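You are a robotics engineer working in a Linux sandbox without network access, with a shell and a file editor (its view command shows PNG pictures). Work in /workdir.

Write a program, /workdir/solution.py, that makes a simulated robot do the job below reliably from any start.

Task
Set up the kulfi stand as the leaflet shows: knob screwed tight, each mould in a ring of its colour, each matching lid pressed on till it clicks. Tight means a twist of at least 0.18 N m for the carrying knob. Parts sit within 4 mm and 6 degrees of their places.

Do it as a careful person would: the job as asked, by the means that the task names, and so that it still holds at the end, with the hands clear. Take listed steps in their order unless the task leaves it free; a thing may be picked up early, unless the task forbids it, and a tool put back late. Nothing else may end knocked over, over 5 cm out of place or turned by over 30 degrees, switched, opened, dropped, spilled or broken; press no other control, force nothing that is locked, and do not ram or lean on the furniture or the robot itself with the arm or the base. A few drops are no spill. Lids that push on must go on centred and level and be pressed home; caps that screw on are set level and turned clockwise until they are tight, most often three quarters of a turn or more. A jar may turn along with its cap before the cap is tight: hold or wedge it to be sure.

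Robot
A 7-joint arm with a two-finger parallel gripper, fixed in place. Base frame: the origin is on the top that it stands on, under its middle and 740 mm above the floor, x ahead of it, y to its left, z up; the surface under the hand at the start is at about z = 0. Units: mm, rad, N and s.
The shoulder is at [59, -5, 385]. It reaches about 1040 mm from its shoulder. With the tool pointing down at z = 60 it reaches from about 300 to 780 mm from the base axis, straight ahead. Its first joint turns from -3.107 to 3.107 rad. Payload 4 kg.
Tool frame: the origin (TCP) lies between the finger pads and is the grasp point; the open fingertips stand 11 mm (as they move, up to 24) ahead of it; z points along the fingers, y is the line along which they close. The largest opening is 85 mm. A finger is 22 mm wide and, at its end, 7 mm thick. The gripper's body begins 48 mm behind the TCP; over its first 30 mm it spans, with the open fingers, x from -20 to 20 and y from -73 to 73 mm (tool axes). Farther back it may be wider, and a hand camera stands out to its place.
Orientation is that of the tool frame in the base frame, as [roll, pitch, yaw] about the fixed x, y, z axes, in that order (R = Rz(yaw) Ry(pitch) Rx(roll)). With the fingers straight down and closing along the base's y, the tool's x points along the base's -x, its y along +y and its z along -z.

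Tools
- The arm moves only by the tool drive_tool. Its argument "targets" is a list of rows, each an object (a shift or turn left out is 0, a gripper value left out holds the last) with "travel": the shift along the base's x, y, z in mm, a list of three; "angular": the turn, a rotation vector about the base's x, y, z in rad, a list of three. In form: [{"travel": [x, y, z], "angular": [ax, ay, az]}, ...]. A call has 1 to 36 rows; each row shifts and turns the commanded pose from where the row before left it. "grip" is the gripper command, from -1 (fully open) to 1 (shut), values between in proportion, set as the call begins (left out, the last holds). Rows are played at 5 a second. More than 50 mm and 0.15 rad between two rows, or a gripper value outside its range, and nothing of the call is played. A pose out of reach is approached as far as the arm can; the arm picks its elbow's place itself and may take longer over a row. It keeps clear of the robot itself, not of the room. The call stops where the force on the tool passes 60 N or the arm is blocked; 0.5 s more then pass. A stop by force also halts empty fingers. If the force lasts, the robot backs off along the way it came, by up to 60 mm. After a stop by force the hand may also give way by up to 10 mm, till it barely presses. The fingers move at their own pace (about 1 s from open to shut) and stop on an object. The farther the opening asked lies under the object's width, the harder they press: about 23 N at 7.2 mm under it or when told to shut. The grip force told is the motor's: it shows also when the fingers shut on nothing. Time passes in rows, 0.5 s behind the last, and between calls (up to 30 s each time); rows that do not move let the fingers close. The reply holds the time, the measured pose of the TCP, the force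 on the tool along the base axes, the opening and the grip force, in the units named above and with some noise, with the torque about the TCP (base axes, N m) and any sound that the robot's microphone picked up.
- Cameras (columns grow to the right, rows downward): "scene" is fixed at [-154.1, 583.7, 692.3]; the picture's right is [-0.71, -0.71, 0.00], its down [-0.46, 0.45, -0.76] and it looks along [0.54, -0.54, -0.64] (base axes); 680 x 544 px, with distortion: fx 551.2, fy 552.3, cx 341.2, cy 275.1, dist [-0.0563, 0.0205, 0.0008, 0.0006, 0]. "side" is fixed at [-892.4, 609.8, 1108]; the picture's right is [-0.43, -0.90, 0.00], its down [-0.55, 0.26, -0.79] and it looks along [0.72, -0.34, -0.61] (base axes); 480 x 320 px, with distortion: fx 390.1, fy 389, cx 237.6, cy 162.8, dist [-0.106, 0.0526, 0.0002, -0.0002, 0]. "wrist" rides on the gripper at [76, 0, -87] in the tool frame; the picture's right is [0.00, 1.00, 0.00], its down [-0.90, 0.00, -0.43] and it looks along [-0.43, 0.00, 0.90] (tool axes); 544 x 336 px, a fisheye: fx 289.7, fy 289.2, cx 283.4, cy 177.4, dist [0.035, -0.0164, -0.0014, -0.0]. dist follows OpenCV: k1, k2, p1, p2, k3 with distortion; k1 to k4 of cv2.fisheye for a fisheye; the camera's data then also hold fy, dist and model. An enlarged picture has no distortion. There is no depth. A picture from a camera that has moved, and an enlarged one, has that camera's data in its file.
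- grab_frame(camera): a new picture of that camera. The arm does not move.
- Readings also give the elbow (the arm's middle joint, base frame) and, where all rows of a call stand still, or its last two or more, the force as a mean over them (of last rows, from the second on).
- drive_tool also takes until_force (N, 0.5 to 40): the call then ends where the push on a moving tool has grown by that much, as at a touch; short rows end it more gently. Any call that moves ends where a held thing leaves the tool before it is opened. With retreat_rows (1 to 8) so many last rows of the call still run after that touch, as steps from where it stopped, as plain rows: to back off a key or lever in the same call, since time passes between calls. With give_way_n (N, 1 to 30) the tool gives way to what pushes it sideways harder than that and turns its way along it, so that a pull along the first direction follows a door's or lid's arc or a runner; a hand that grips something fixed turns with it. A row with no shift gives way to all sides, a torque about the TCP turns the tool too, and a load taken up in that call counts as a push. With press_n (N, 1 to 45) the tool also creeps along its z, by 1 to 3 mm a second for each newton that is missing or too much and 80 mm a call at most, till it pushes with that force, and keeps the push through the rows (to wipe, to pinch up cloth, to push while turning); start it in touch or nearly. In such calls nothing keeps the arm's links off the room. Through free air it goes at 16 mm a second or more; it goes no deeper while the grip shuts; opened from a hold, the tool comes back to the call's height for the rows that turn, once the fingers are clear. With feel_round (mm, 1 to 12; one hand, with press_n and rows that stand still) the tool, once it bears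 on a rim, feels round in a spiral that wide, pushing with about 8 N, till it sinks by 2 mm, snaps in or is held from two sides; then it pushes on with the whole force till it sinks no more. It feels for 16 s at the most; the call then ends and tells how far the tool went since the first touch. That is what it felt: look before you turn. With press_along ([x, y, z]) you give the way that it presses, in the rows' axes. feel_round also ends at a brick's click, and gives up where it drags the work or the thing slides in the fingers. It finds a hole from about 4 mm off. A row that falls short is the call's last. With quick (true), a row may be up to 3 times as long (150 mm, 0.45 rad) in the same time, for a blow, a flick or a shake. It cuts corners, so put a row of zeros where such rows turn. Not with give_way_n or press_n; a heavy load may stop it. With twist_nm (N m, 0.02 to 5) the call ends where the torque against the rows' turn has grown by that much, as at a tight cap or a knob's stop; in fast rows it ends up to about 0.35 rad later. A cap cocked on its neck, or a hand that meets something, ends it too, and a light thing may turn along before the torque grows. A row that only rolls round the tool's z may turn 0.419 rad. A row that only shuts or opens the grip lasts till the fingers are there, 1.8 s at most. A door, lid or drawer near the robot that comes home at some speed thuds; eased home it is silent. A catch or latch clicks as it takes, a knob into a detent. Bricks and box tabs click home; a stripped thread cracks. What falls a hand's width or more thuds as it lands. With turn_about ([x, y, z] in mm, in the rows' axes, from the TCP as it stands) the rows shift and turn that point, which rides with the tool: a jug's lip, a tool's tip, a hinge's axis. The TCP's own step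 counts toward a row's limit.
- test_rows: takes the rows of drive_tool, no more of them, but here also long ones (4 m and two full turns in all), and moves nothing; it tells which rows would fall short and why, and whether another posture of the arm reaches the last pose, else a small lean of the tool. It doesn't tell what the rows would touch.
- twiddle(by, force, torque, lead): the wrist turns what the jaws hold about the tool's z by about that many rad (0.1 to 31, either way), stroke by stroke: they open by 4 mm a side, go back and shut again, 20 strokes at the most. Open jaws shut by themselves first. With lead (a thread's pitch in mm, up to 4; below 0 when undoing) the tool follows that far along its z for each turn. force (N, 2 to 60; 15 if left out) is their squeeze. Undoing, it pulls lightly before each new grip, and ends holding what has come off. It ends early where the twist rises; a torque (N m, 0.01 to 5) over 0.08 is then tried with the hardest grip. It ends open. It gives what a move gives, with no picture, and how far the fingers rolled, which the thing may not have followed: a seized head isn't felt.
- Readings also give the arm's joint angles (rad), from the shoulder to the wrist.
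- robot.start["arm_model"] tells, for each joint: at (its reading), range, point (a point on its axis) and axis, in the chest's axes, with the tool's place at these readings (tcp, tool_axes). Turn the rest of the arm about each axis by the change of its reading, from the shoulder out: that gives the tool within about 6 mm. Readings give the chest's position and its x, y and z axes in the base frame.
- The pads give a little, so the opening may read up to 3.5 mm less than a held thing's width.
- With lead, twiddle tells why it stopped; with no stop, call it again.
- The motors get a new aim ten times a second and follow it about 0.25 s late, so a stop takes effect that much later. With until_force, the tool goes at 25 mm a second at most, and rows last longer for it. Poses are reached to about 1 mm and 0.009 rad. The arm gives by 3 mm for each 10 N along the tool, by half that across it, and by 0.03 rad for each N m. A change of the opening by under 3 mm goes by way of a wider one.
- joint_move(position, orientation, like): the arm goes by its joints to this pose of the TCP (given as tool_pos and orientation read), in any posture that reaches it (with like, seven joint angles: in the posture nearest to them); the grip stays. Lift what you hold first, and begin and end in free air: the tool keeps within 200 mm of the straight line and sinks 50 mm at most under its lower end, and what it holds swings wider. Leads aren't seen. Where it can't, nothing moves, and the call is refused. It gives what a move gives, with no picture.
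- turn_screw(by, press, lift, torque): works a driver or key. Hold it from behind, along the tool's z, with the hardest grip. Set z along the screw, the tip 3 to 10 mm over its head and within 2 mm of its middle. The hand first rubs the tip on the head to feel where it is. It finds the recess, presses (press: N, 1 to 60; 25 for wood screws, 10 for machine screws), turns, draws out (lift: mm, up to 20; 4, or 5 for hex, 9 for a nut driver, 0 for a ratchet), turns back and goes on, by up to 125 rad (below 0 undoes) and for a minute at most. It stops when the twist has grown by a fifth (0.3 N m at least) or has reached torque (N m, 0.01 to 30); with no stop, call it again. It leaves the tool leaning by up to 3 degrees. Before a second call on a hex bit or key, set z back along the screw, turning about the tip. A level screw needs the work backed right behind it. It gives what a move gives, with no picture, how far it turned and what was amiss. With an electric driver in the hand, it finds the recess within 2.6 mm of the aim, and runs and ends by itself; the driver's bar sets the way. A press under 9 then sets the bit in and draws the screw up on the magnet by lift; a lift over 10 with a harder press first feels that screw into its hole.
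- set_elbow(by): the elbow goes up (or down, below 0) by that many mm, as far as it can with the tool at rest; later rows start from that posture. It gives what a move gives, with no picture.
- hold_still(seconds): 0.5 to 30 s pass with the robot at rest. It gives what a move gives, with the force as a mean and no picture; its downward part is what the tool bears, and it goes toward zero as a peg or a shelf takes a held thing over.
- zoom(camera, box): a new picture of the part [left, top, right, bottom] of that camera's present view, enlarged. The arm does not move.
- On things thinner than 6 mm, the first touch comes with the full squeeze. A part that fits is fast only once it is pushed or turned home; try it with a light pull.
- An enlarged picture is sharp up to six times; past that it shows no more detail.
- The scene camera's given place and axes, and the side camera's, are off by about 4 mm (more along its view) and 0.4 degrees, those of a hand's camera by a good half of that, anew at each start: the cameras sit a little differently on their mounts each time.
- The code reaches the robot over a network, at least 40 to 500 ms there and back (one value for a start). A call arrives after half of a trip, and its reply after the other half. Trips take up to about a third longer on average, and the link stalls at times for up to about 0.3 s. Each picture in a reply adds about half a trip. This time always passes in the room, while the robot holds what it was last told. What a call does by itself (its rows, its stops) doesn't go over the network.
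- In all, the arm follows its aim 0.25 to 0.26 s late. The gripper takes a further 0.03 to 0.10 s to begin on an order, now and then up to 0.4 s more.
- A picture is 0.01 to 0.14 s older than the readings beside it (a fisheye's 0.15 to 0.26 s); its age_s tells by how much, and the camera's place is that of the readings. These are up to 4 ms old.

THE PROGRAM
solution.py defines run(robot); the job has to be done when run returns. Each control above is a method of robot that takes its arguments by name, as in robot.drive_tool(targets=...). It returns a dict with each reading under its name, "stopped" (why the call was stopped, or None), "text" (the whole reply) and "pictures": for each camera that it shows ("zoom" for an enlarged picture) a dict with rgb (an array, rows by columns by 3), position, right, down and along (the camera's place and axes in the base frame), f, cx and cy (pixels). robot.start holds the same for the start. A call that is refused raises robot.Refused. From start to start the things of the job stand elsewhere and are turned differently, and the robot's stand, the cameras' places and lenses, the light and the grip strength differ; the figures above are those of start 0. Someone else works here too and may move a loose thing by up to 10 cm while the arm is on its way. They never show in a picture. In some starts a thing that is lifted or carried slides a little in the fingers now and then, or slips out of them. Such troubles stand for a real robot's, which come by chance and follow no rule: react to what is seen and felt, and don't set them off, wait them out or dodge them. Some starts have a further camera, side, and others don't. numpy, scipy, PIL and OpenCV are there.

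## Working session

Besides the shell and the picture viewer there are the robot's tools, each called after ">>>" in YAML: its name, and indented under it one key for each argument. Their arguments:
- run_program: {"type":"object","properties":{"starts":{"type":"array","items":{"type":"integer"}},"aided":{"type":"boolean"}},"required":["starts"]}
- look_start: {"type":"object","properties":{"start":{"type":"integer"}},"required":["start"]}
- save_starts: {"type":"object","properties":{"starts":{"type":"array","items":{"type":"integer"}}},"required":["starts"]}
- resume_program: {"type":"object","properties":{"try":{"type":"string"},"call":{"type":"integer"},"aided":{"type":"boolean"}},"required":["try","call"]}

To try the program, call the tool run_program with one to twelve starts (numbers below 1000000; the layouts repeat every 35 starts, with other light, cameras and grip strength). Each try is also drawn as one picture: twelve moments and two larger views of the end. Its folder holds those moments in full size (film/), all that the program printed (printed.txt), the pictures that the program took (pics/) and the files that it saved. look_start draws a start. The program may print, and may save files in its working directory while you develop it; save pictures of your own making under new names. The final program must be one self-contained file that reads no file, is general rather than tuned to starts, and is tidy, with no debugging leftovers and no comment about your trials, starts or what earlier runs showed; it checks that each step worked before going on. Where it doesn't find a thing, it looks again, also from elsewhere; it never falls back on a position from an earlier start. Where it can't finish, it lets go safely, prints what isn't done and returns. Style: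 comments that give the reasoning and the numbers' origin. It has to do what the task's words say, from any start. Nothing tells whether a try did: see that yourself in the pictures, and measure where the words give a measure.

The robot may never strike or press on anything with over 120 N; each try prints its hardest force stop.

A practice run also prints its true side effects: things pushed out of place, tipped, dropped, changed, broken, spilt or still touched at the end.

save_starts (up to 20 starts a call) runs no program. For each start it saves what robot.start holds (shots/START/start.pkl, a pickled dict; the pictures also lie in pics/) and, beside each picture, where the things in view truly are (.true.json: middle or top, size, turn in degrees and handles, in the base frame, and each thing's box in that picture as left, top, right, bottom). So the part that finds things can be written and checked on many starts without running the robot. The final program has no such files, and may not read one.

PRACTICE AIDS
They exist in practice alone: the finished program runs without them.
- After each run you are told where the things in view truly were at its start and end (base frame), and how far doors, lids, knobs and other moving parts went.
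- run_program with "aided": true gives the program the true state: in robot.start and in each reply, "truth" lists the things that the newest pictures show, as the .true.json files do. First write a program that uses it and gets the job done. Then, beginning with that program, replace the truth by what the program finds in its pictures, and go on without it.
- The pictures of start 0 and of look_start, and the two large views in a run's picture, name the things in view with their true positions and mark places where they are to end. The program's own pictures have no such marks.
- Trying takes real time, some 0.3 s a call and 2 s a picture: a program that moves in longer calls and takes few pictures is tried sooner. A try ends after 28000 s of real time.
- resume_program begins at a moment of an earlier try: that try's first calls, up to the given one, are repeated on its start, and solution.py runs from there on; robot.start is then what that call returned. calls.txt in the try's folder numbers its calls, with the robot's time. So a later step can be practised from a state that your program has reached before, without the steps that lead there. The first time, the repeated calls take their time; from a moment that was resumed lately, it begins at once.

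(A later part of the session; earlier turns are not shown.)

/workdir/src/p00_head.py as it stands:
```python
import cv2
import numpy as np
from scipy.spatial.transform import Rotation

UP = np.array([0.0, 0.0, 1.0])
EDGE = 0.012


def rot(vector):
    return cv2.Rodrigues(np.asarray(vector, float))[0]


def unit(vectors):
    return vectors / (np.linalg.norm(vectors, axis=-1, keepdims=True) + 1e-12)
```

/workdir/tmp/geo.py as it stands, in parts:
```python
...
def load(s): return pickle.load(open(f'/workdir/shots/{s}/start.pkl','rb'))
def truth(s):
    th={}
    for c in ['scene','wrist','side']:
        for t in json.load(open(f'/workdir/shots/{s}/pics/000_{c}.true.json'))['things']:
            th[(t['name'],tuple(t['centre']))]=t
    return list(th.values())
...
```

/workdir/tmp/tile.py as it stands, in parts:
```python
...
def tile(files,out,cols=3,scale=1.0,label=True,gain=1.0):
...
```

```bash
cd /workdir && cat tmp/devlib.py tmp/exp.py tmp/geo.py tmp/meas.py; cat runs/012_start22/log.txt; cat runs/012_start22/calls.txt | cut -c1-220; ls runs/012_start22 runs/012_start22/film
```

```text
import numpy as np, pickle
from scipy.spatial.transform import Rotation as Rot
np.set_printoptions(precision=2,suppress=True,linewidth=200)
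def pose(r): return np.array(r['tool_pos'],float), Rot.from_euler('xyz',r['orientation']).as_matrix()
def down(yaw,tilt=0): return Rot.from_euler('z',yaw).as_matrix()@np.diag([-1.,1,-1])@Rot.from_euler('y',tilt).as_matrix()
LOG=open('log.txt','w')
def log(*a): print(*a,file=LOG,flush=True)
class A:
    def __init__(s,robot): s.cmd=list(pose(robot.start)); s.r=robot; s.last=robot.start; s.shots=[]; s.T=robot.start.get('truth')
    def show(s,tag=''):
        l=s.last
        p,R=pose(l)
        log(tag,'t',l['time'],'p',l['tool_pos'],'e',p-s.cmd[0],Rot.from_matrix(R@s.cmd[1].T).as_rotvec()*1000//1,'F',l['force'],'M',l['wrist_torque'],'w',l['opening'],l['finger_force'],'q',l['joint angles'],'STOP' if l['stopped'] else '',l['stopped'] or '',{k:v for k,v in l.items() if k not in('stopped','text','time','tool_pos','orientation','force','wrist_torque','opening','finger_force','joint angles','elbow',"joints allow a turn about the tool's z of",'chest position','chest axes','truth','pictures','arm_model')} or '')
    def rows(s,rows,tag='rows',**kw):
        s.last=s.r.drive_tool(targets=[{'travel':[float(x) for x in a],'angular':[float(x) for x in b]} for a,b in rows],**kw)
        for a,b in rows: s.cmd=[s.cmd[0]+a,Rot.from_rotvec(b).as_matrix()@s.cmd[1]]
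        s.show(tag)
        if s.last['stopped']: s.cmd=list(pose(s.last))
        return s.last
    def go(s,p,R=None,step=40,**kw):
        p0,R0=s.cmd; R=R0 if R is None else R
        d=np.array(p)-p0; w=Rot.from_matrix(R@R0.T).as_rotvec()
        n=int(max(1,np.ceil(np.linalg.norm(d)/step),np.ceil(np.linalg.norm(w)/0.13)))
        return s.rows([(d/n,w/n)]*n,tag='go %s'%np.round(p,1),**kw)
    def by(s,d,n=1,w=(0,0,0),**kw): return s.rows([(np.array(d)/n,np.array(w)/n)]*n,tag='by %s'%(d,),**kw)
    def zoomat(s,X,half=45,tag=''):
        p,R=pose(s.last); c=p+R@np.array([76,0,-87.]); ax=np.array([[0,1,0],[-.903,0,-.43],[-.43,0,.903]])@R.T
        q=ax@(np.array(X)-c); r=np.hypot(q[0],q[1])+1e-9; t=np.arctan2(r,q[2]); t=t*(1+.035*t*t-.0164*t**4)
        u,v=283.4+289.7*t*q[0]/r,177.4+289.2*t*q[1]/r
        u=np.clip(u,half,544-half); v=np.clip(v,half,336-half)
        r=s.r.zoom(camera='wrist',box=[int(u-half),int(v-half),int(u+half),int(v+half)])
        s.shots.append(dict(tag=tag,pic=r['pictures']['zoom'],state={k:v for k,v in s.last.items() if k!='pictures'},truth=r.get('truth')))
        return r['pictures']['zoom']
    def grab(s,cam='wrist',tag=''):
        r=s.r.grab_frame(camera=cam)
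        s.shots.append(dict(tag=tag,pic=r['pictures'][cam],state={k:v for k,v in s.last.items() if k!='pictures'},truth=r.get('truth')))
        return r['pictures'][cam]
    def save(s): pickle.dump(s.shots,open('shots.pkl','wb'))
    def find(s,name): return [np.array(t['centre']) for t in s.T if t['name']==name]
    def jm(s,p,R,like=None):
        kw={} if like is None else {'like':[float(x) for x in like]}
        s.last=s.r.joint_move(position=[float(x) for x in p],orientation=[float(x) for x in Rot.from_matrix(R).as_euler('xyz')],**kw); s.cmd=[np.array(p,float),R]; s.show('jm')
    def call(s,name,**kw):
        s.last=getattr(s.r,name)(**kw); s.show(name); s.cmd=list(pose(s.last)); return s.last
    def grip(s,w,n=1,**kw): return s.by([0,0,0],n=n,grip=float(np.clip(1-2*w/85,-1,1)),**kw)
    def fine(s,p,R=None,tol=0.45,n=5):
        s.go(p,R,step=20)
        for k in range(n):
            e=pose(s.last)[0]-p
            if np.hypot(e[0],e[1])<tol and abs(e[2])<1.2: break
            s.by(np.round(-e*0.7,2))
    def tr(s,name,r=None):
        T=(r or s.last).get('truth') or []
        log('   TRUTH',[(t['centre'],t['yaw'],t['tilt'],t['foot_top_z'],{k:v for k,v in t.items() if k not in('name','centre','size','yaw','tilt','foot_top_z')}) for t in T if name in t['name']])
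def run(robot):
    a=A(robot); p=robot.start['pictures']['scene']; Z=np.array([0,0,1.])
    c=p['position']-p['along']*p['position'][2]/p['along'][2]; az0=np.arctan2(c[1],c[0])
    def P(az,r,z): return np.array([r*np.cos(az),r*np.sin(az),z])
    def Rt(phi,tilt=0): return Rot.from_euler('z',phi).as_matrix()@np.diag([1.,-1,-1])@Rot.from_euler('y',tilt).as_matrix()
    def Z_(cam,box,tag):
        r=robot.zoom(camera=cam,box=box); a.shots.append(dict(tag=tag,pic=r['pictures']['zoom'],state={k:v for k,v in a.last.items() if k!='pictures'},truth=r.get('truth')))
    p0,R0=pose(a.last); az=np.arctan2(p0[1],p0[0])
    a.go(P(az,420,380))
    a.jm(P(az0-0.5,400,380),Rt(az0-0.5,0.25),like=[az0-0.5,0.1,0,1.8,0,1.0,0])
    for d,t in [(-0.5,0.25),(-0.5,0.87),(0.6,0.87),(0.6,0.25)]:
        a.go(P(az0+d,400,380),Rt(az0+d,t)); a.grab('wrist','survey')
    S=a.find('kulfi stand')[0]*[1,1,0]; az=np.arctan2(S[1],S[0])
    for d,off,z in [(1.7,50,190),(0,10,165),(-1.7,50,190)]:
        R=Rt(az+d); a.go(S+Z*z-R[:,0]*off,R); a.by([0,0,0]); a.grab('wrist','standwide'); Z_('wrist',[150,0,420,270],'stand')
    if abs(p['position'][0]-220.5)<1:
        a.go([450,-150,260],Rt(az-1.0)); 
        d=np.array([450,-150,0])-p['position']; look=np.arctan2(d[1],d[0])
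        for phi,ws in [(look-np.pi/2,[85,40]),(look,[85,60,40])]:
            a.go([450,-150,260],Rt(phi))
            for w in ws:
                a.grip(w,n=5)
                q=np.array([p['right'],p['down'],p['along']])@(np.array([450,-150,370])-p['position']); u,v=p['cx']+p['f']*q[0]/q[2],p['cy']+p['f']*q[1]/q[2]
                Z_('scene',[int(u-130),int(max(0,v-104)),int(u+130),int(max(0,v-104)+208)],'hand')
        a.grip(85,n=3)
        for name,z in [('spacer tube',18),('ring rack',15),('carrying knob',30),('kulfi mould',40),('mould lid',7)]:
            c=min(a.find(name),key=lambda c:abs(np.hypot(c[0],c[1])-480))*[1,1,0]; az=np.arctan2(c[1],c[0])
            a.go(c+Z*220,Rt(az-1.5))
            for d,off,zz in [(-1.5,0,130),(0,50,150),(1.5,-45,130)]:
                R=Rt(az+d); zz+=30*(name in('ring rack','kulfi mould')); a.go(c+Z*zz-R[:,0]*off,R); a.by([0,0,0]); a.zoomat(c+Z*z,125 if name=='ring rack' else 60,name)
            a.go(c+Z*220,Rt(az))
    a.save()
import pickle, json, numpy as np, cv2
def load(s): return pickle.load(open(f'/workdir/shots/{s}/start.pkl','rb'))
def truth(s):
    th={}
    for c in ['scene','wrist','side']:
        for t in json.load(open(f'/workdir/shots/{s}/pics/000_{c}.true.json'))['things']:
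            th[(t['name'],tuple(t['centre']))]=t
    return list(th.values())
def project(p,X):
    R=np.array([p['right'],p['down'],p['along']]); q=(np.asarray(X,float)-p['position'])@R.T
    x,y,z=q[...,0],q[...,1],q[...,2]
    m=p.get('model'); f=p['f']; fy=p.get('fy',f)
    if m=='fisheye':
        r=np.hypot(x,y)+1e-9; t=np.arctan2(r,z); k=p['dist']
        td=t*(1+k[0]*t**2+k[1]*t**4+k[2]*t**6+k[3]*t**8); a,b=x/r*td,y/r*td; ok=t<1.3
    else:
        zz=np.maximum(z,1e-6); a,b=x/zz,y/zz; ok=(z>1)&(a*a+b*b<2.5)
        if m=='radial':
            k1,k2,p1,p2,k3=p['dist']; r2=np.minimum(a*a+b*b,4); g=1+k1*r2+k2*r2**2+k3*r2**3
            a,b=a*g+2*p1*a*b+p2*(r2+2*a*a), b*g+p1*(r2+2*b*b)+2*p2*a*b
    return np.stack([np.where(ok,f*a+p['cx'],-1e4),np.where(ok,fy*b+p['cy'],-1e4)],-1)
def ray(p,uv):
    uv=np.asarray(uv,float).reshape(-1,1,2); K=np.array([[p['f'],0,p['cx']],[0,p.get('fy',p['f']),p['cy']],[0,0,1]])
    m=p.get('model')
    if m=='fisheye': n=cv2.fisheye.undistortPoints(uv,K,np.array(p['dist'],float))
    else: n=cv2.undistortPoints(uv,K,np.array(p['dist'],float) if m else None)
    n=n.reshape(-1,2); d=np.c_[n,np.ones(len(n))]@np.array([p['right'],p['down'],p['along']])
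    return d/np.linalg.norm(d,axis=1,keepdims=True)
def hit(p,uv,z=0):
    d=ray(p,uv); c=np.array(p['position']); return c+d*((z-c[2])/d[:,2:3])
def ortho(p,x0,x1,y0,y1,res,z=0):
    X,Y=np.meshgrid(np.arange(x1,x0,-res),np.arange(y1,y0,-res),indexing='ij')
    uv=project(p,np.stack([X,Y,np.full(X.shape,z)],-1)).astype(np.float32)
    return cv2.remap(p['rgb'],uv[...,0],uv[...,1],cv2.INTER_LINEAR)
import sys,pickle; sys.path.insert(0,'tmp')
from tile import tile
exec(open('src/p00_head.py').read()+open('src/p10_view.py').read())
np.set_printoptions(precision=2,suppress=True,linewidth=170)
S=pickle.load(open('runs/004_start14/shots.pkl','rb'))
def circ(c,r,n):
    a=np.arange(n)*2*np.pi/n; d=np.c_[np.cos(a),np.sin(a),0*a]
    return c+r*d, np.c_[-d[:,1],d[:,0],0*a]
def model(v,eye):
    P,T=circ(np.array([v[0],v[1],7]),v[3],120); P=[P];T=[T]
    for k in range(6):
        a=v[2]+k*np.pi/3; p,t=circ(np.array([v[0]+62*np.cos(a),v[1]+62*np.sin(a),v[5]]),v[4],24); P.append(p);T.append(t)
    P=np.concatenate(P); return P,np.concatenate(T),np.ones(len(P),bool)
V=[View(S[i]['pic']) for i in (0,2,6)]
v,sh=fit(V,model,[465,-23,np.radians(-39),85,16,10,0,0,0,0,0,0],[5,5,.1,.01,1,2,3,3,3,.005,.005,.005],[5,4,3,2,1.5,1,1,.7,.7],True)
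print(v[:6],v[6:9],v[9:]*1000,sh); mount=v[6:]
np.save('tmp/mount14.npy',mount)
def ortho(view,c,half,z,res):
    g=np.arange(-half,half,res); X,Y=np.meshgrid(g,g); return view.sample(view.project(np.stack([c[0]+X,c[1]+Y,0*X+z],-1)),view.rgb)
ims=[]
def draw(im,res,rs):
    im=np.clip(im*1.5,0,255).astype(np.uint8); h=im.shape[0]/2
    for r in range(0,int(h*res),1):
        for sg in(-1,1):
            L=10 if r%5==0 else 4
            cv2.line(im,(int(round(h+sg*r/res)),int(h)),(int(round(h+sg*r/res)),int(h+L)),(255,0,0)); cv2.line(im,(int(h),int(round(h+sg*r/res))),(int(h+L),int(round(h+sg*r/res))),(255,0,0))
    return im
a=v[2]+np.pi/3*2; seat=v[:2]+62*np.array([np.cos(a),np.sin(a)])
ims.append(draw(ortho(V[0],seat,25,v[5],.125),.125,[]))
ims.append(draw(ortho(View(S[1]['pic'],mount),v[:2],12.5,87,.0625),.0625,[]))
for i,c,z,half in [(8,(356,-197),36,17),(10,(335,177),30,17),(11,(378,-127),57,20),(12,(407,-330),80,25),(13,(453,-211),13,25)]:
    ims.append(draw(ortho(View(S[i]['pic'],mount),c,half,z,half/200),half/200,[]))
a=np.radians(75); ims.append(draw(ortho(View(S[9]['pic'],mount),np.array([335,177])+62*np.array([np.cos(a),np.sin(a)]),28,6,.14),.14,[]))
tile(ims,'tmp/a.png',4)
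go [ 311.2 -282.1  380. ] t 1.6 p [309.8, -281.6, 379.8] e [-1.39  0.46 -0.2 ] [-4. -4. -1.] F [-0.3, 0.5, 0.1] M [-0.01, -0.02, 0.0] w 85.3 0.0 q [-0.773, 0.19, 0.091, 1.735, -0.019, 1.215, -2.272]   
jm t 9.7 p [299.3, -265.6, 379.9] e [ 0.02 -0.21 -0.1 ] [ 0. -1.  1.] F [-0.1, -0.2, -0.3] M [-0.03, 0.02, -0.02] w 85.3 0.1 q [-0.887, -0.014, -0.014, 1.997, -0.047, 0.915, 0.171]   
go [ 299.3 -265.4  380. ] t 10.7 p [299.4, -265.5, 380.0] e [ 0.12 -0.11  0.  ] [ 0. -1.  1.] F [0.8, 0.1, -0.1] M [-0.01, 0.01, 0.0] w 85.3 0.0 q [-0.887, -0.014, -0.014, 1.997, -0.047, 0.915, 0.171]   {'mean force': [0.23, 0.05, -0.21]}
go [ 299.3 -265.4  380. ] t 14.8 p [298.8, -265.4, 379.9] e [-0.48 -0.01 -0.1 ] [41. 45.  2.] F [0.1, -0.4, 0.5] M [-0.01, 0.01, -0.01] w 85.3 0.0 q [-0.347, -0.319, 0.49, 2.522, 0.339, 0.105, -0.166]   {'out of reach, approached as far as the arm can': 'row 5 (row 5: joint 4 at its end (1 is at the shoulder); short by 0.0 mm and 0.07 rad)'}
go [372.3 146.3 380. ] t 16.6 p [302.0, -253.7, 379.8] e [ -70.27 -400.03   -0.2 ] [   10.    64. -1072.] F [0.4, 0.3, 0.1] M [0.04, -0.04, -0.03] w 85.3 0.1 q [-0.351, -0.337, 0.457, 2.532, 0.337, 0.113, -0.169]   {'out of reach, approached as far as the arm can': 'row 1 (row 1: joint 4 at its end (1 is at the shoulder); short by 26.0 mm and 0.07 rad)'}
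go [372.3 146.3 380. ] t 19.9 p [301.9, -253.9, 380.7] e [ -70.37 -400.23    0.7 ] [-572. -165. -885.] F [-1.2, -0.2, -0.2] M [0.01, 0.0, 0.0] w 85.3 0.1 q [-0.25, -0.099, 0.031, 2.304, 0.916, 0.812, -0.799]   
go [ 500.1 -135.   190. ] t 25.3 p [430.4, -533.8, 190.5] e [ -69.67 -398.84    0.5 ] [ -85. -791. -715.] F [0.1, 0.2, 0.4] M [-0.01, 0.04, 0.01] w 85.3 0.1 q [-1.616, 0.946, -0.705, 1.765, 2.974, 0.019, -0.871]   
by [0, 0, 0] t 27.1 p [429.7, -534.9, 190.6] e [ -70.37 -399.94    0.6 ] [ -85. -792. -715.] F [0.4, 0.6, -0.4] M [-0.03, -0.01, -0.02] w 85.3 0.1 q [-1.618, 0.946, -0.705, 1.765, 2.974, 0.017, -0.871]   {'mean force': [0.27, 0.06, 0.05]}
go [492.1 -83.3 165. ] t 32.0 p [420.7, -482.5, 164.9] e [ -71.44 -399.17   -0.1 ] [-771.  192. -718.] F [-0.8, -0.2, 0.2] M [0.03, 0.02, 0.01] w 85.3 0.0 q [-0.771, 1.054, -0.401, 1.347, 1.218, 1.286, -1.079]   
by [0, 0, 0] t 33.1 p [420.7, -482.7, 165.2] e [ -71.44 -399.37    0.2 ] [-771.  192. -716.] F [-0.1, 0.6, -1.2] M [0.01, -0.01, 0.01] w 85.3 0.1 q [-0.771, 1.054, -0.401, 1.349, 1.218, 1.286, -1.079]   {'mean force': [0.28, 0.04, -0.11]}
go [516.6 -37.2 190. ] t 38.3 p [422.4, -450.9, 177.8] e [ -94.23 -413.71  -12.2 ] [-63. 779. 151.] F [0.3, -0.7, -0.5] M [0.0, -0.02, -0.04] w 85.3 0.1 q [-0.696, 1.36, -0.347, 0.497, 0.848, 1.925, -1.154] STOP stopped in row 7: the arm was blocked (forearm on something outside); the commanded pose is now the measured one {'the forearm leant on something, up to 156 N': '', 'hardest press of base, trunk or arm so far': '155 N', 'stops so far': 1, 'stopped in row 7': 'the arm was blocked (forearm on something outside); the commanded pose is now the measured one'}
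by [0, 0, 0] t 39.3 p [422.3, -451.0, 177.9] e [-0.1 -0.1  0.1] [ 2.  1. -1.] F [0.1, -0.4, 0.2] M [-0.03, -0.02, 0.0] w 85.3 0.0 q [-0.696, 1.36, -0.347, 0.496, 0.848, 1.925, -1.152]   {'mean force': [-0.17, -0.03, 0.01], 'hardest press of base, trunk or arm so far': '155 N', 'stops so far': 1}
1 1.6 s drive_tool
2 9.7 s joint_move
3 10.7 s drive_tool
4 11.1 s grab_frame
5 14.8 s drive_tool
6 15.1 s grab_frame
7 16.6 s drive_tool
8 17.0 s grab_frame
9 19.9 s drive_tool
10 20.3 s grab_frame
11 25.3 s drive_tool
12 27.1 s drive_tool
13 27.5 s grab_frame
14 28.1 s zoom
15 32.0 s drive_tool
16 33.1 s drive_tool
17 33.5 s grab_frame
18 34.0 s zoom
19 38.3 s drive_tool
20 39.3 s drive_tool
21 39.7 s grab_frame
22 40.2 s zoom
runs/012_start22:
calls.txt
film
film.png
log.txt
pics
printed.txt
shots.pkl
solution.py

runs/012_start22/film:
00_0s.png
01_10s.png
02_10s.png
03_15s.png
04_20s.png
05_20s.png
06_25s.png
07_25s.png
08_32s.png
09_38s.png
10_38s.png
11_41s.png
```

```bash
cd /workdir
python3 - <<'E'
import sys; sys.path.insert(0,'tmp')
from geo import *
np.set_printoptions(precision=1,suppress=True,linewidth=200)
s=load(0); print(s.keys()); print(s['arm_model'])
names=set()
for k in range(35):
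    s=load(k); T=truth(k); names|={t['name'] for t in T}
    m=s['arm_model']
    p=s['pictures']['scene']; c=p['position']-p['along']*p['position'][2]/p['along'][2]
    st=[t['centre'] for t in T if t['name']=='kulfi stand']
    print(k,s['chest position'],np.round(s['chest axes'][0],3),'tool',s['tool_pos'],'aim',c[:2],'stand',st[0][:2] if st else None,len(T),'side' in s['pictures'])
print(names)
E
```

```text
dict_keys(['stopped', 'text', 'time', 'tool_pos', 'orientation', 'force', 'wrist_torque', 'opening', 'finger_force', 'joint angles', 'elbow', 'chest position', 'chest axes', 'pictures', 'arm_model'])
{'at': [-0.23195, 0.62029, -0.84614, 1.5694, 0.49096, 1.17653, 2.4281], 'range': [[-3.05433, 3.05433], [-2.19911, 2.19911], [-3.05433, 3.05433], [0.03491, 2.53073], [-3.05433, 3.05433], [-2.04204, 2.04204], [-3.05433, 3.05433]], 'point': [[60.0, 0.0, -128.3], [58.8, -5.2, 0.0], [176.3, -39.6, 171.2], [292.5, -62.7, 345.2], [435.2, 68.3, 267.9], [509.0, 132.5, 227.2], [508.9, 132.6, 59.7]], 'axis': [[0.0, 0.0, 1.0], [0.2299, 0.9732, 0.0], [-0.5657, 0.1336, -0.8137], [-0.4405, 0.7852, 0.4352], [-0.6978, -0.6045, 0.3842], [-0.6548, 0.7558, -0.0001], [0.0, 0.0001, 1.0]], 'slides': [False, False, False, False, False, False, False], 'tcp': [508.9, 132.6, -82.3], 'tool_axes': [[-1.0, -0.0004, 0.0], [-0.0004, 1.0, -0.0001], [0.0, -0.0001, -1.0]]}
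0 [0.2, 0.0, 384.7] [1. 0. 0.] tool [508.8, 133.0, 302.3] aim [428.2   4.2] stand [361.0, 56.0] 16 True
1 [0.2, 0.1, 384.8] [1. 0. 0.] tool [531.3, -114.3, 342.9] aim [513.9 -20.2] stand [425.0, -35.0] 16 True
2 [0.0, -0.0, 384.6] [1. 0. 0.] tool [459.6, 18.1, 359.8] aim [ 532.5 -117.9] stand [420.0, -58.0] 16 True
3 [0.1, 0.1, 384.8] [1. 0. 0.] tool [441.2, -317.1, 351.7] aim [418.6 -92.5] stand [332.0, -115.0] 16 True
4 [-0.1, -0.0, 384.9] [1. 0. 0.] tool [366.5, -401.1, 272.4] aim [ 491.7 -263.6] stand [432.0, -156.0] 16 True
5 [0.1, 0.0, 385.0] [1. 0. 0.] tool [498.8, 229.0, 322.7] aim [595.2 -61.3] stand [396.0, 21.0] 16 True
6 [-0.0, 0.1, 384.9] [1. 0. 0.] tool [289.3, -341.2, 372.3] aim [ 589.7 -130.2] stand [391.0, -97.0] 16 True
7 [-0.0, 0.1, 384.8] [1. 0. 0.] tool [249.5, -446.2, 276.0] aim [ 455.6 -105.7] stand [432.0, -85.0] 16 True
8 [-0.1, -0.1, 384.8] [1. 0. 0.] tool [478.9, -171.1, 338.7] aim [551.7  23. ] stand [396.0, -50.0] 16 True
9 [0.2, 0.2, 384.9] [1. 0. 0.] tool [520.5, 252.0, 269.9] aim [ 562.5 -104.3] stand [446.0, -62.0] 16 True
10 [0.0, -0.0, 384.8] [1. 0. 0.] tool [533.6, 10.0, 269.1] aim [412.2 243.7] stand [217.0, 184.0] 16 True
11 [0.1, 0.1, 384.9] [1. 0. 0.] tool [435.5, -324.6, 371.3] aim [ 493.9 -139.9] stand [443.0, -78.0] 16 True
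12 [-0.1, -0.0, 384.7] [1. 0. 0.] tool [530.0, -119.9, 358.5] aim [607.8 200.2] stand [465.0, 295.0] 16 True
13 [0.0, -0.2, 384.9] [1. 0. 0.] tool [515.7, 199.7, 334.3] aim [ 515.3 -163.5] stand [345.0, -69.0] 16 True
14 [-0.1, -0.2, 384.8] [1. 0. 0.] tool [558.7, -227.6, 267.9] aim [652.1 -59.4] stand [465.0, -23.0] 16 True
15 [0.1, 0.0, 384.6] [1. 0. 0.] tool [539.8, 192.7, 281.4] aim [557.3 321. ] stand [363.0, 302.0] 16 True
16 [0.0, -0.2, 384.7] [1. 0. 0.] tool [439.1, -32.5, 369.4] aim [437.1 103.3] stand [475.0, -37.0] 16 True
17 [0.2, -0.0, 384.8] [1. 0. 0.] tool [466.0, 207.4, 305.3] aim [624.5 -53.6] stand [490.0, -62.0] 16 True
18 [0.1, 0.1, 384.8] [1. 0. 0.] tool [571.3, 255.2, 276.0] aim [445.8 -78.8] stand [396.0, 21.0] 16 True
19 [0.0, -0.0, 384.8] [1. 0. 0.] tool [492.2, -230.4, 359.6] aim [500.7  39.3] stand [470.0, -64.0] 16 True
20 [0.1, 0.0, 384.9] [1. 0. 0.] tool [369.8, -398.3, 265.8] aim [ 557.7 -161. ] stand [492.0, -86.0] 16 True
21 [-0.1, -0.1, 384.8] [1. 0. 0.] tool [507.3, 23.8, 345.8] aim [ 537.  -165.7] stand [514.0, -73.0] 16 True
22 [-0.1, -0.1, 384.7] [1. 0. 0.] tool [402.7, -365.0, 329.5] aim [ 575.7 -132.1] stand [502.0, -85.0] 16 True
23 [-0.1, -0.1, 384.7] [1. 0. 0.] tool [474.5, -123.0, 317.8] aim [ 560.9 -340. ] stand [296.0, -244.0] 16 True
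24 [0.0, -0.1, 385.0] [1. 0. 0.] tool [388.3, -379.9, 306.2] aim [594.1 -39.6] stand [453.0, -59.0] 16 True
25 [0.1, 0.1, 384.7] [1. 0. 0.] tool [447.6, 123.2, 349.4] aim [ 515. -223.] stand [432.0, -85.0] 16 True
26 [0.1, 0.0, 384.7] [1. 0. 0.] tool [455.6, -279.8, 271.7] aim [ 543.  -145.6] stand [500.0, -90.0] 16 True
27 [-0.2, 0.1, 384.9] [1. 0. 0.] tool [290.2, -356.9, 368.4] aim [ 473.7 -193.8] stand [441.0, -160.0] 16 True
28 [-0.1, 0.1, 384.8] [1. 0. 0.] tool [331.7, -289.8, 306.9] aim [ 484.1 -124. ] stand [404.0, -47.0] 16 True
29 [0.0, -0.1, 384.9] [1. 0. 0.] tool [404.3, -221.2, 295.5] aim [ 472.  -149.5] stand [375.0, -71.0] 16 True
30 [0.0, 0.0, 384.9] [1. 0. 0.] tool [542.6, 36.5, 324.1] aim [ 531.9 -102.3] stand [503.0, -82.0] 16 True
31 [0.1, -0.1, 384.7] [1. 0. 0.] tool [408.3, -259.9, 336.9] aim [ 578.1 -162.3] stand [467.0, -50.0] 16 True
32 [-0.2, -0.0, 384.8] [1. 0. 0.] tool [408.8, 368.5, 323.3] aim [ 418.5 -103. ] stand [311.0, -92.0] 16 True
33 [-0.2, 0.1, 384.8] [1. 0. 0.] tool [455.3, -296.4, 357.9] aim [ 465.4 -171.5] stand [432.0, -85.0] 16 True
34 [0.2, 0.1, 385.0] [ 1. -0.  0.] tool [3.0, -529.9, 269.9] aim [ 259.4 -330.6] stand [293.0, -263.0] 16 True
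{'carrying knob', 'ring rack', 'kulfi stand', 'spacer tube', 'kulfi mould', 'mould lid'}
```

```bash
cd /workdir && cat tmp/tile.py; grep -c "out of reach" runs/012_start*/log.txt; python3 - <<'E'
import sys,pickle; sys.path.insert(0,'tmp')
from tile import tile
ims=[]
for s in (10,13,34):
    S=pickle.load(open(f'runs/012_start{s}/shots.pkl','rb'))
    ims+=[x['pic']['rgb'] for x in S if x['tag']=='survey']
tile(ims,'tmp/a.png',4,0.9)
E
```

```text
import sys, numpy as np, cv2
from PIL import Image
def tile(files,out,cols=3,scale=1.0,label=True,gain=1.0):
    ims=[]
    for f in files:
        im=np.array(Image.open(f).convert('RGB')) if isinstance(f,str) else f.copy()
        if gain!=1: im=np.clip(im*gain,0,255).astype(np.uint8)
        if scale!=1: im=cv2.resize(im,None,fx=scale,fy=scale,interpolation=cv2.INTER_AREA if scale<1 else cv2.INTER_CUBIC)
        if label and isinstance(f,str): cv2.putText(im,f.split('/')[-1][:-4],(3,14),0,0.5,(255,0,0),1)
        ims.append(im)
    h=max(i.shape[0] for i in ims); w=max(i.shape[1] for i in ims)
    cols=min(cols,len(ims)); rows=(len(ims)+cols-1)//cols
    M=np.zeros((rows*h,cols*w,3),np.uint8)
    for k,i in enumerate(ims): M[k//cols*h:k//cols*h+i.shape[0],k%cols*w:k%cols*w+i.shape[1]]=i
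    Image.fromarray(M).save(out)
if __name__=='__main__':
    tile(sys.argv[4:],sys.argv[1],int(sys.argv[2]),float(sys.argv[3]))
runs/012_start10/log.txt:3
runs/012_start13/log.txt:1
runs/012_start14/log.txt:2
runs/012_start22/log.txt:2
runs/012_start23/log.txt:2
runs/012_start34/log.txt:1
```

View /workdir/tmp/a.png

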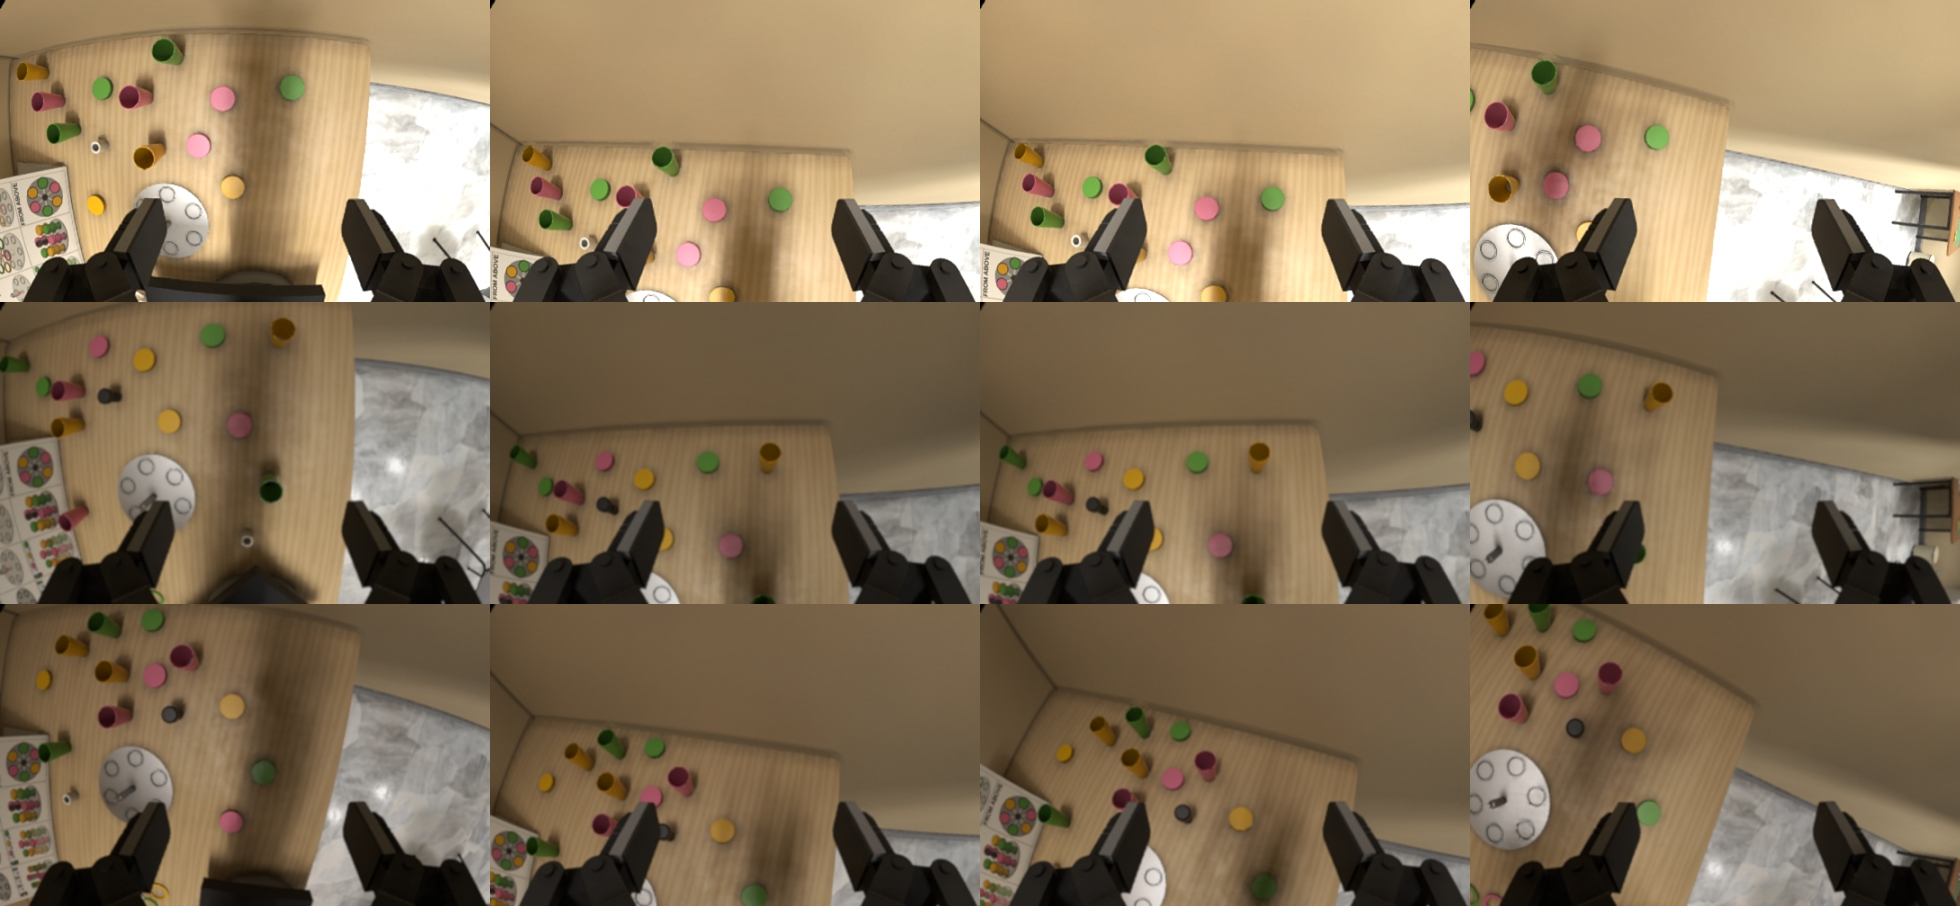

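```bash
cd /workdir && python3 - <<'E'
import sys,pickle; sys.path.insert(0,'tmp')
from tile import tile
from geo import *
tile([load(s)['pictures']['scene']['rgb'] for s in (2,10,13,16,23,34)],'tmp/a.png',3,0.9)
E
```

```text
(no output)
```

View /workdir/tmp/a.png

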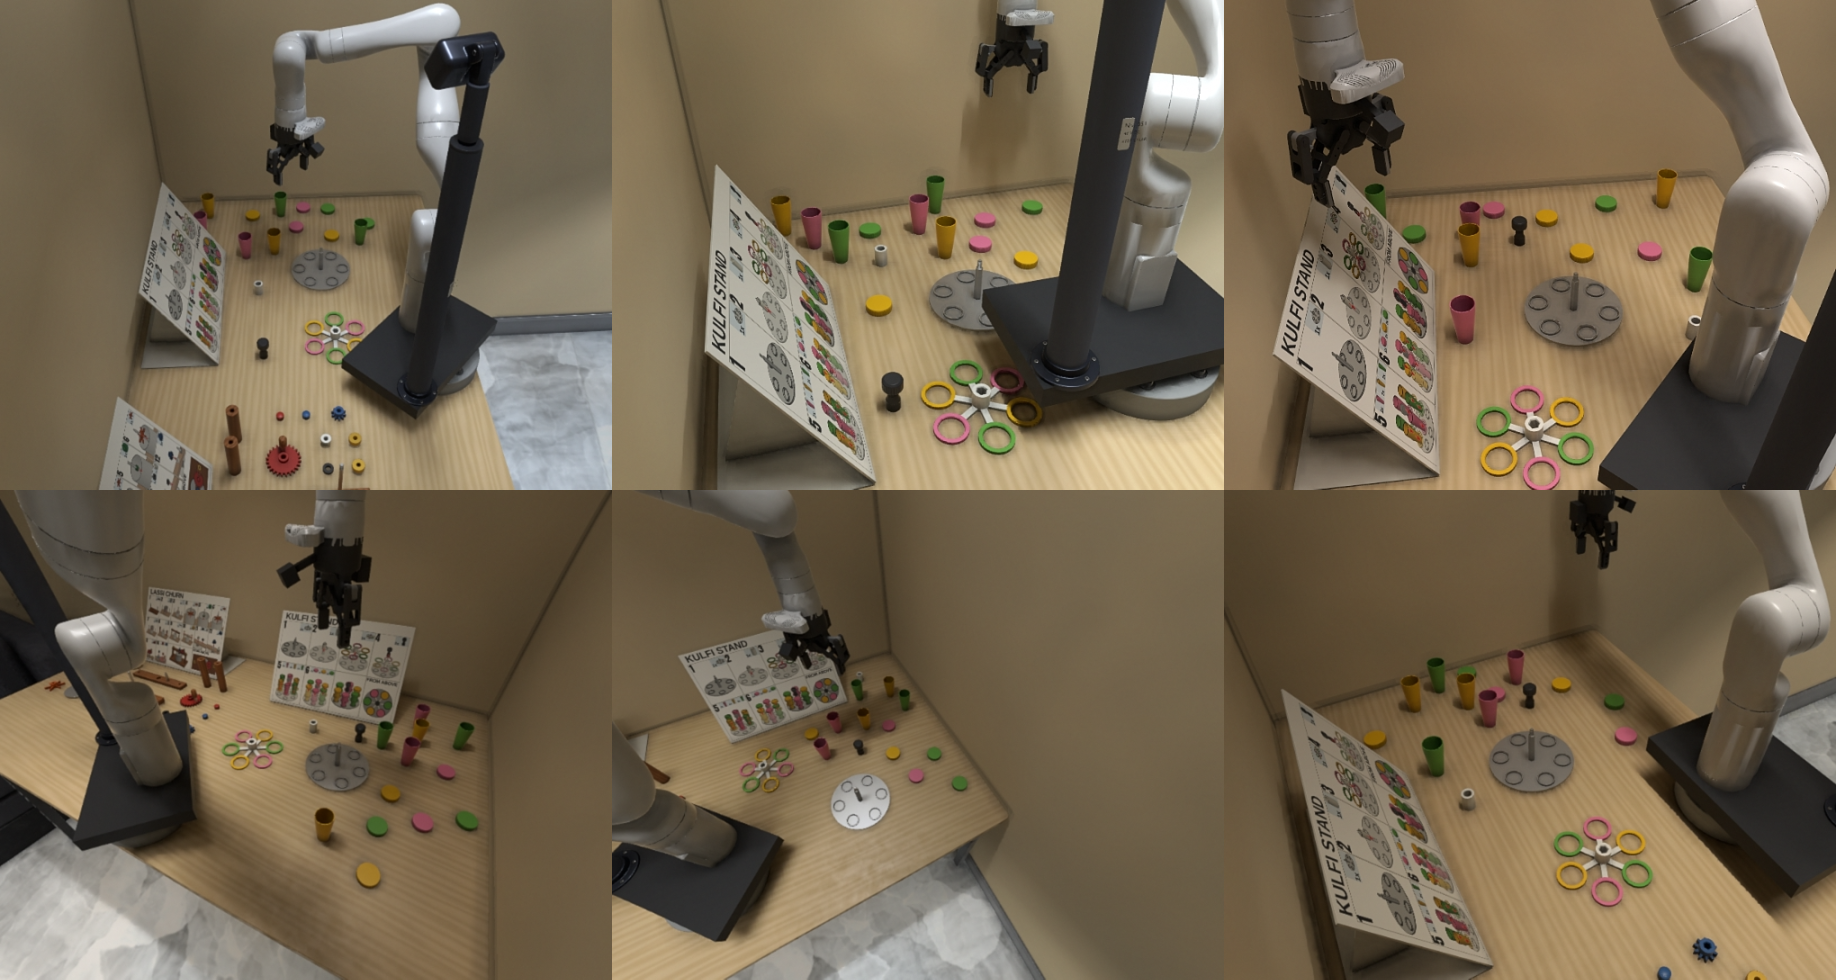

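```bash
cd /workdir && python3 - <<'E'
import sys; sys.path.insert(0,'tmp')
from geo import *
np.set_printoptions(precision=1,suppress=True,linewidth=200)
m=load(0)['arm_model']
def fk(q):
    P=np.array(m['point']+[m['tcp']],float); A=np.array(m['axis']+[[0,0,1]],float); T=np.array(m['tool_axes'])
    for j in range(7):
        R=cv2.Rodrigues(A[j]*(q[j]-m['at'][j]))[0]; P[j+1:]=(P[j+1:]-P[j])@R.T+P[j]; A[j+1:]=A[j+1:]@R.T; T=T@R.T
    return P,A,T
for q4 in (0.035,0.3,0.5,1.5,2.4,2.45,2.53):
    P,A,T=fk([0,0.5,0,q4,0,1,0]); print(q4,P[1],P[3],P[5],P[7],np.linalg.norm(P[5]-[60,0,0]))
print(np.linalg.norm(P[3]-P[1]),np.linalg.norm(P[5]-P[3]),np.linalg.norm(P[7]-P[5]))
E
sed -n '/^def run/,$p' runs/009_start14/solution.py; tail -n 12 runs/009_start14/log.txt | cut -c1-330
```

```text
0.035 [60.  -5.3  0. ] [261.7  -5.4 369.3] [422.    1.2 639.8] [731.3   1.3 650.9] 735.099578178489
0.3 [60.  -5.3  0. ] [261.7  -5.4 369.3] [487.2   1.2 588.4] [788.7   1.3 518. ] 727.1304027649528
0.5 [60.  -5.3  0. ] [261.7  -5.4 369.3] [526.3   1.2 539.2] [807.7   1.3 410.4] 712.844345975317
1.5 [60.  -5.3  0. ] [261.7  -5.4 369.3] [547.6   1.2 238.5] [591.3   1.3 -67.9] 542.825713911874
2.4 [60.  -5.3  0. ] [261.7  -5.4 369.3] [337.    1.2  64. ] [ 124.1    1.3 -160.7] 284.2861848674903
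2.45 [60.  -5.3  0. ] [261.7  -5.4 369.3] [321.6   1.2  60.6] [  97.8    1.3 -153.1] 268.568318294629
2.53 [60.  -5.3  0. ] [261.7  -5.4 369.3] [296.8   1.2  56.8] [  56.6    1.3 -138.3] 243.50254798799477
420.7809907041217 314.4830144531592 309.50001990087924
def run(robot):
    a=A(robot); Z=np.array([0,0,1.])
    def T(names=('kulfi stand','carrying knob','ring rack'),near=None): 
        r=robot.grab_frame(camera='wrist'); log('  ',[(t['name'][-5:],t['centre'],t['yaw'],t['tilt'],t['foot_top_z']) for t in r['truth'] if t['name'] in names and (near is None or np.hypot(*(np.array(t['centre'])-near)[:2])<30)])
    a.last=robot.hold_still(seconds=0.5); a.cmd=list(pose(a.last))
    for k in range(12):
        a.by([0,0,-0.06],n=3,w=(0,0,-0.3),twist_nm=0.12); log('   yaw',a.last['orientation'][2])
        if a.last['stopped']: break
    T()
    for k in range(10):
        a.by([0,0,0],n=2,w=(0,0,-0.05)); log('   yaw',a.last['orientation'][2])
        if k%3==2: T()
        if abs(a.last['wrist_torque'][2])>0.5: break
    T()
    a.grip(44); a.by([0,0,70],n=3); T()
    a.save()
   yaw -0.351
by [0, 0, 0] t 215.8 p [463.5, -21.8, 132.5] e [0.4 0.4 0. ] [ 1. -1. 13.] F [-1.1, 0.5, -0.1] M [-0.27, 0.06, 0.25] w 29.3 29.3 q [-0.138, 0.66, -0.115, 1.993, 0.145, 0.497, -0.476]   
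   yaw -0.396
by [0, 0, 0] t 216.8 p [464.8, -23.4, 132.8] e [ 1.7 -1.2  0.3] [ 2.  0. 10.] F [2.0, 1.4, -0.3] M [0.07, 0.1, 0.08] w 29.6 28.8 q [-0.134, 0.66, -0.103, 1.986, 0.127, 0.504, -0.506]   
   yaw -0.449
   [('stand', [465.0, -24.0, 44.0], -50.0, 0, [0.0, 87.0]), (' rack', [465.0, -24.0, 58.0], 69.0, 0, [43.0, 73.0]), (' knob', [465.0, -24.0, 101.0], 32.0, 0, [73.0, 130.0])]
by [0, 0, 0] t 217.8 p [463.3, -23.3, 132.7] e [ 0.2 -1.1  0.2] [1. 0. 8.] F [0.3, -2.3, -0.3] M [-0.04, 0.09, 0.13] w 29.6 28.5 q [-0.124, 0.658, -0.087, 1.991, 0.11, 0.499, -0.543]   
   yaw -0.501
   [('stand', [464.0, -24.0, 44.0], -52.0, 0, [0.0, 87.0]), (' rack', [464.0, -24.0, 58.0], 67.0, 0, [43.0, 73.0]), (' knob', [464.0, -23.0, 101.0], 29.0, 0, [73.0, 130.0])]
by [0, 0, 0] t 219.6 p [464.0, -22.5, 132.2] e [ 0.9 -0.3 -0.3] [2. 0. 6.] F [0.6, 0.6, 0.3] M [0.04, -0.01, 0.03] w 44.1 0.0 q [-0.122, 0.66, -0.087, 1.99, 0.108, 0.499, -0.545]   {'mean force': [0.18, -0.24, -0.37]}
by [0, 0, 70] t 220.8 p [462.1, -23.3, 202.4] e [-1.  -1.1 -0.1] [ 2. -2.  6.] F [-0.3, -0.2, 0.3] M [0.01, -0.02, 0.0] w 44.1 0.1 q [-0.143, 0.506, -0.11, 1.944, 0.08, 0.696, -0.518]   
   [('stand', [464.0, -24.0, 44.0], -52.0, 0, [0.0, 87.0]), (' rack', [464.0, -24.0, 58.0], 67.0, 0, [43.0, 73.0]), (' knob', [464.0, -23.0, 101.0], 29.0, 0, [73.0, 130.0])]
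```

```bash
cd /workdir && python3 - <<'E'
import sys,pickle; sys.path.insert(0,'tmp')
from tile import tile
S=pickle.load(open('runs/012_start14/shots.pkl','rb'))
print([(i,x['tag']) for i,x in enumerate(S)])
S6=pickle.load(open('runs/006_start14/shots.pkl','rb'))
print([(i,x['tag']) for i,x in enumerate(S6)])
S10=pickle.load(open('runs/010_start14/shots.pkl','rb'))
print([(i,x['tag']) for i,x in enumerate(S10)])
p=[x for x in S if x['tag']=='stand'][0]['pic']; print({k:v for k,v in p.items() if k!='rgb'})
ims=[x['pic']['rgb'] for x in S if x['tag'] in('spacer tube','ring rack','carrying knob','kulfi mould','mould lid')]
tile(ims,'tmp/a.png',6,0.55)
E
```

```text
[(0, 'survey'), (1, 'survey'), (2, 'survey'), (3, 'survey'), (4, 'standwide'), (5, 'stand'), (6, 'standwide'), (7, 'stand'), (8, 'standwide'), (9, 'stand'), (10, 'hand'), (11, 'hand'), (12, 'hand'), (13, 'hand'), (14, 'hand'), (15, 'spacer tube'), (16, 'spacer tube'), (17, 'spacer tube'), (18, 'ring rack'), (19, 'ring rack'), (20, 'ring rack'), (21, 'carrying knob'), (22, 'carrying knob'), (23, 'carrying knob'), (24, 'kulfi mould'), (25, 'kulfi mould'), (26, 'kulfi mould'), (27, 'mould lid'), (28, 'mould lid'), (29, 'mould lid')]
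[(0, 'held'), (1, 'held'), (2, 'pre'), (3, 'spacer on'), (4, 'held'), (5, 'held'), (6, 'pre'), (7, 'rack in'), (8, 'rack on'), (9, 'held'), (10, 'held'), (11, 'pre'), (12, 'knob in')]
[(0, 'pre'), (1, 'in'), (2, 'off'), (3, 'pre'), (4, 'in'), (5, 'off'), (6, 'pre'), (7, 'touch'), (8, 'pressed'), (9, 'off')]
{'position': array([ 435.9, -405.9,  268.2]), 'right': array([ 0.5036, -0.5366,  0.6772]), 'down': array([-0.7862, -0.6097,  0.1014]), 'along': array([ 0.3584, -0.5834, -0.7288]), 'f': 473.8, 'cx': 268.0, 'cy': 366.9, 'age_s': 0.19}
```

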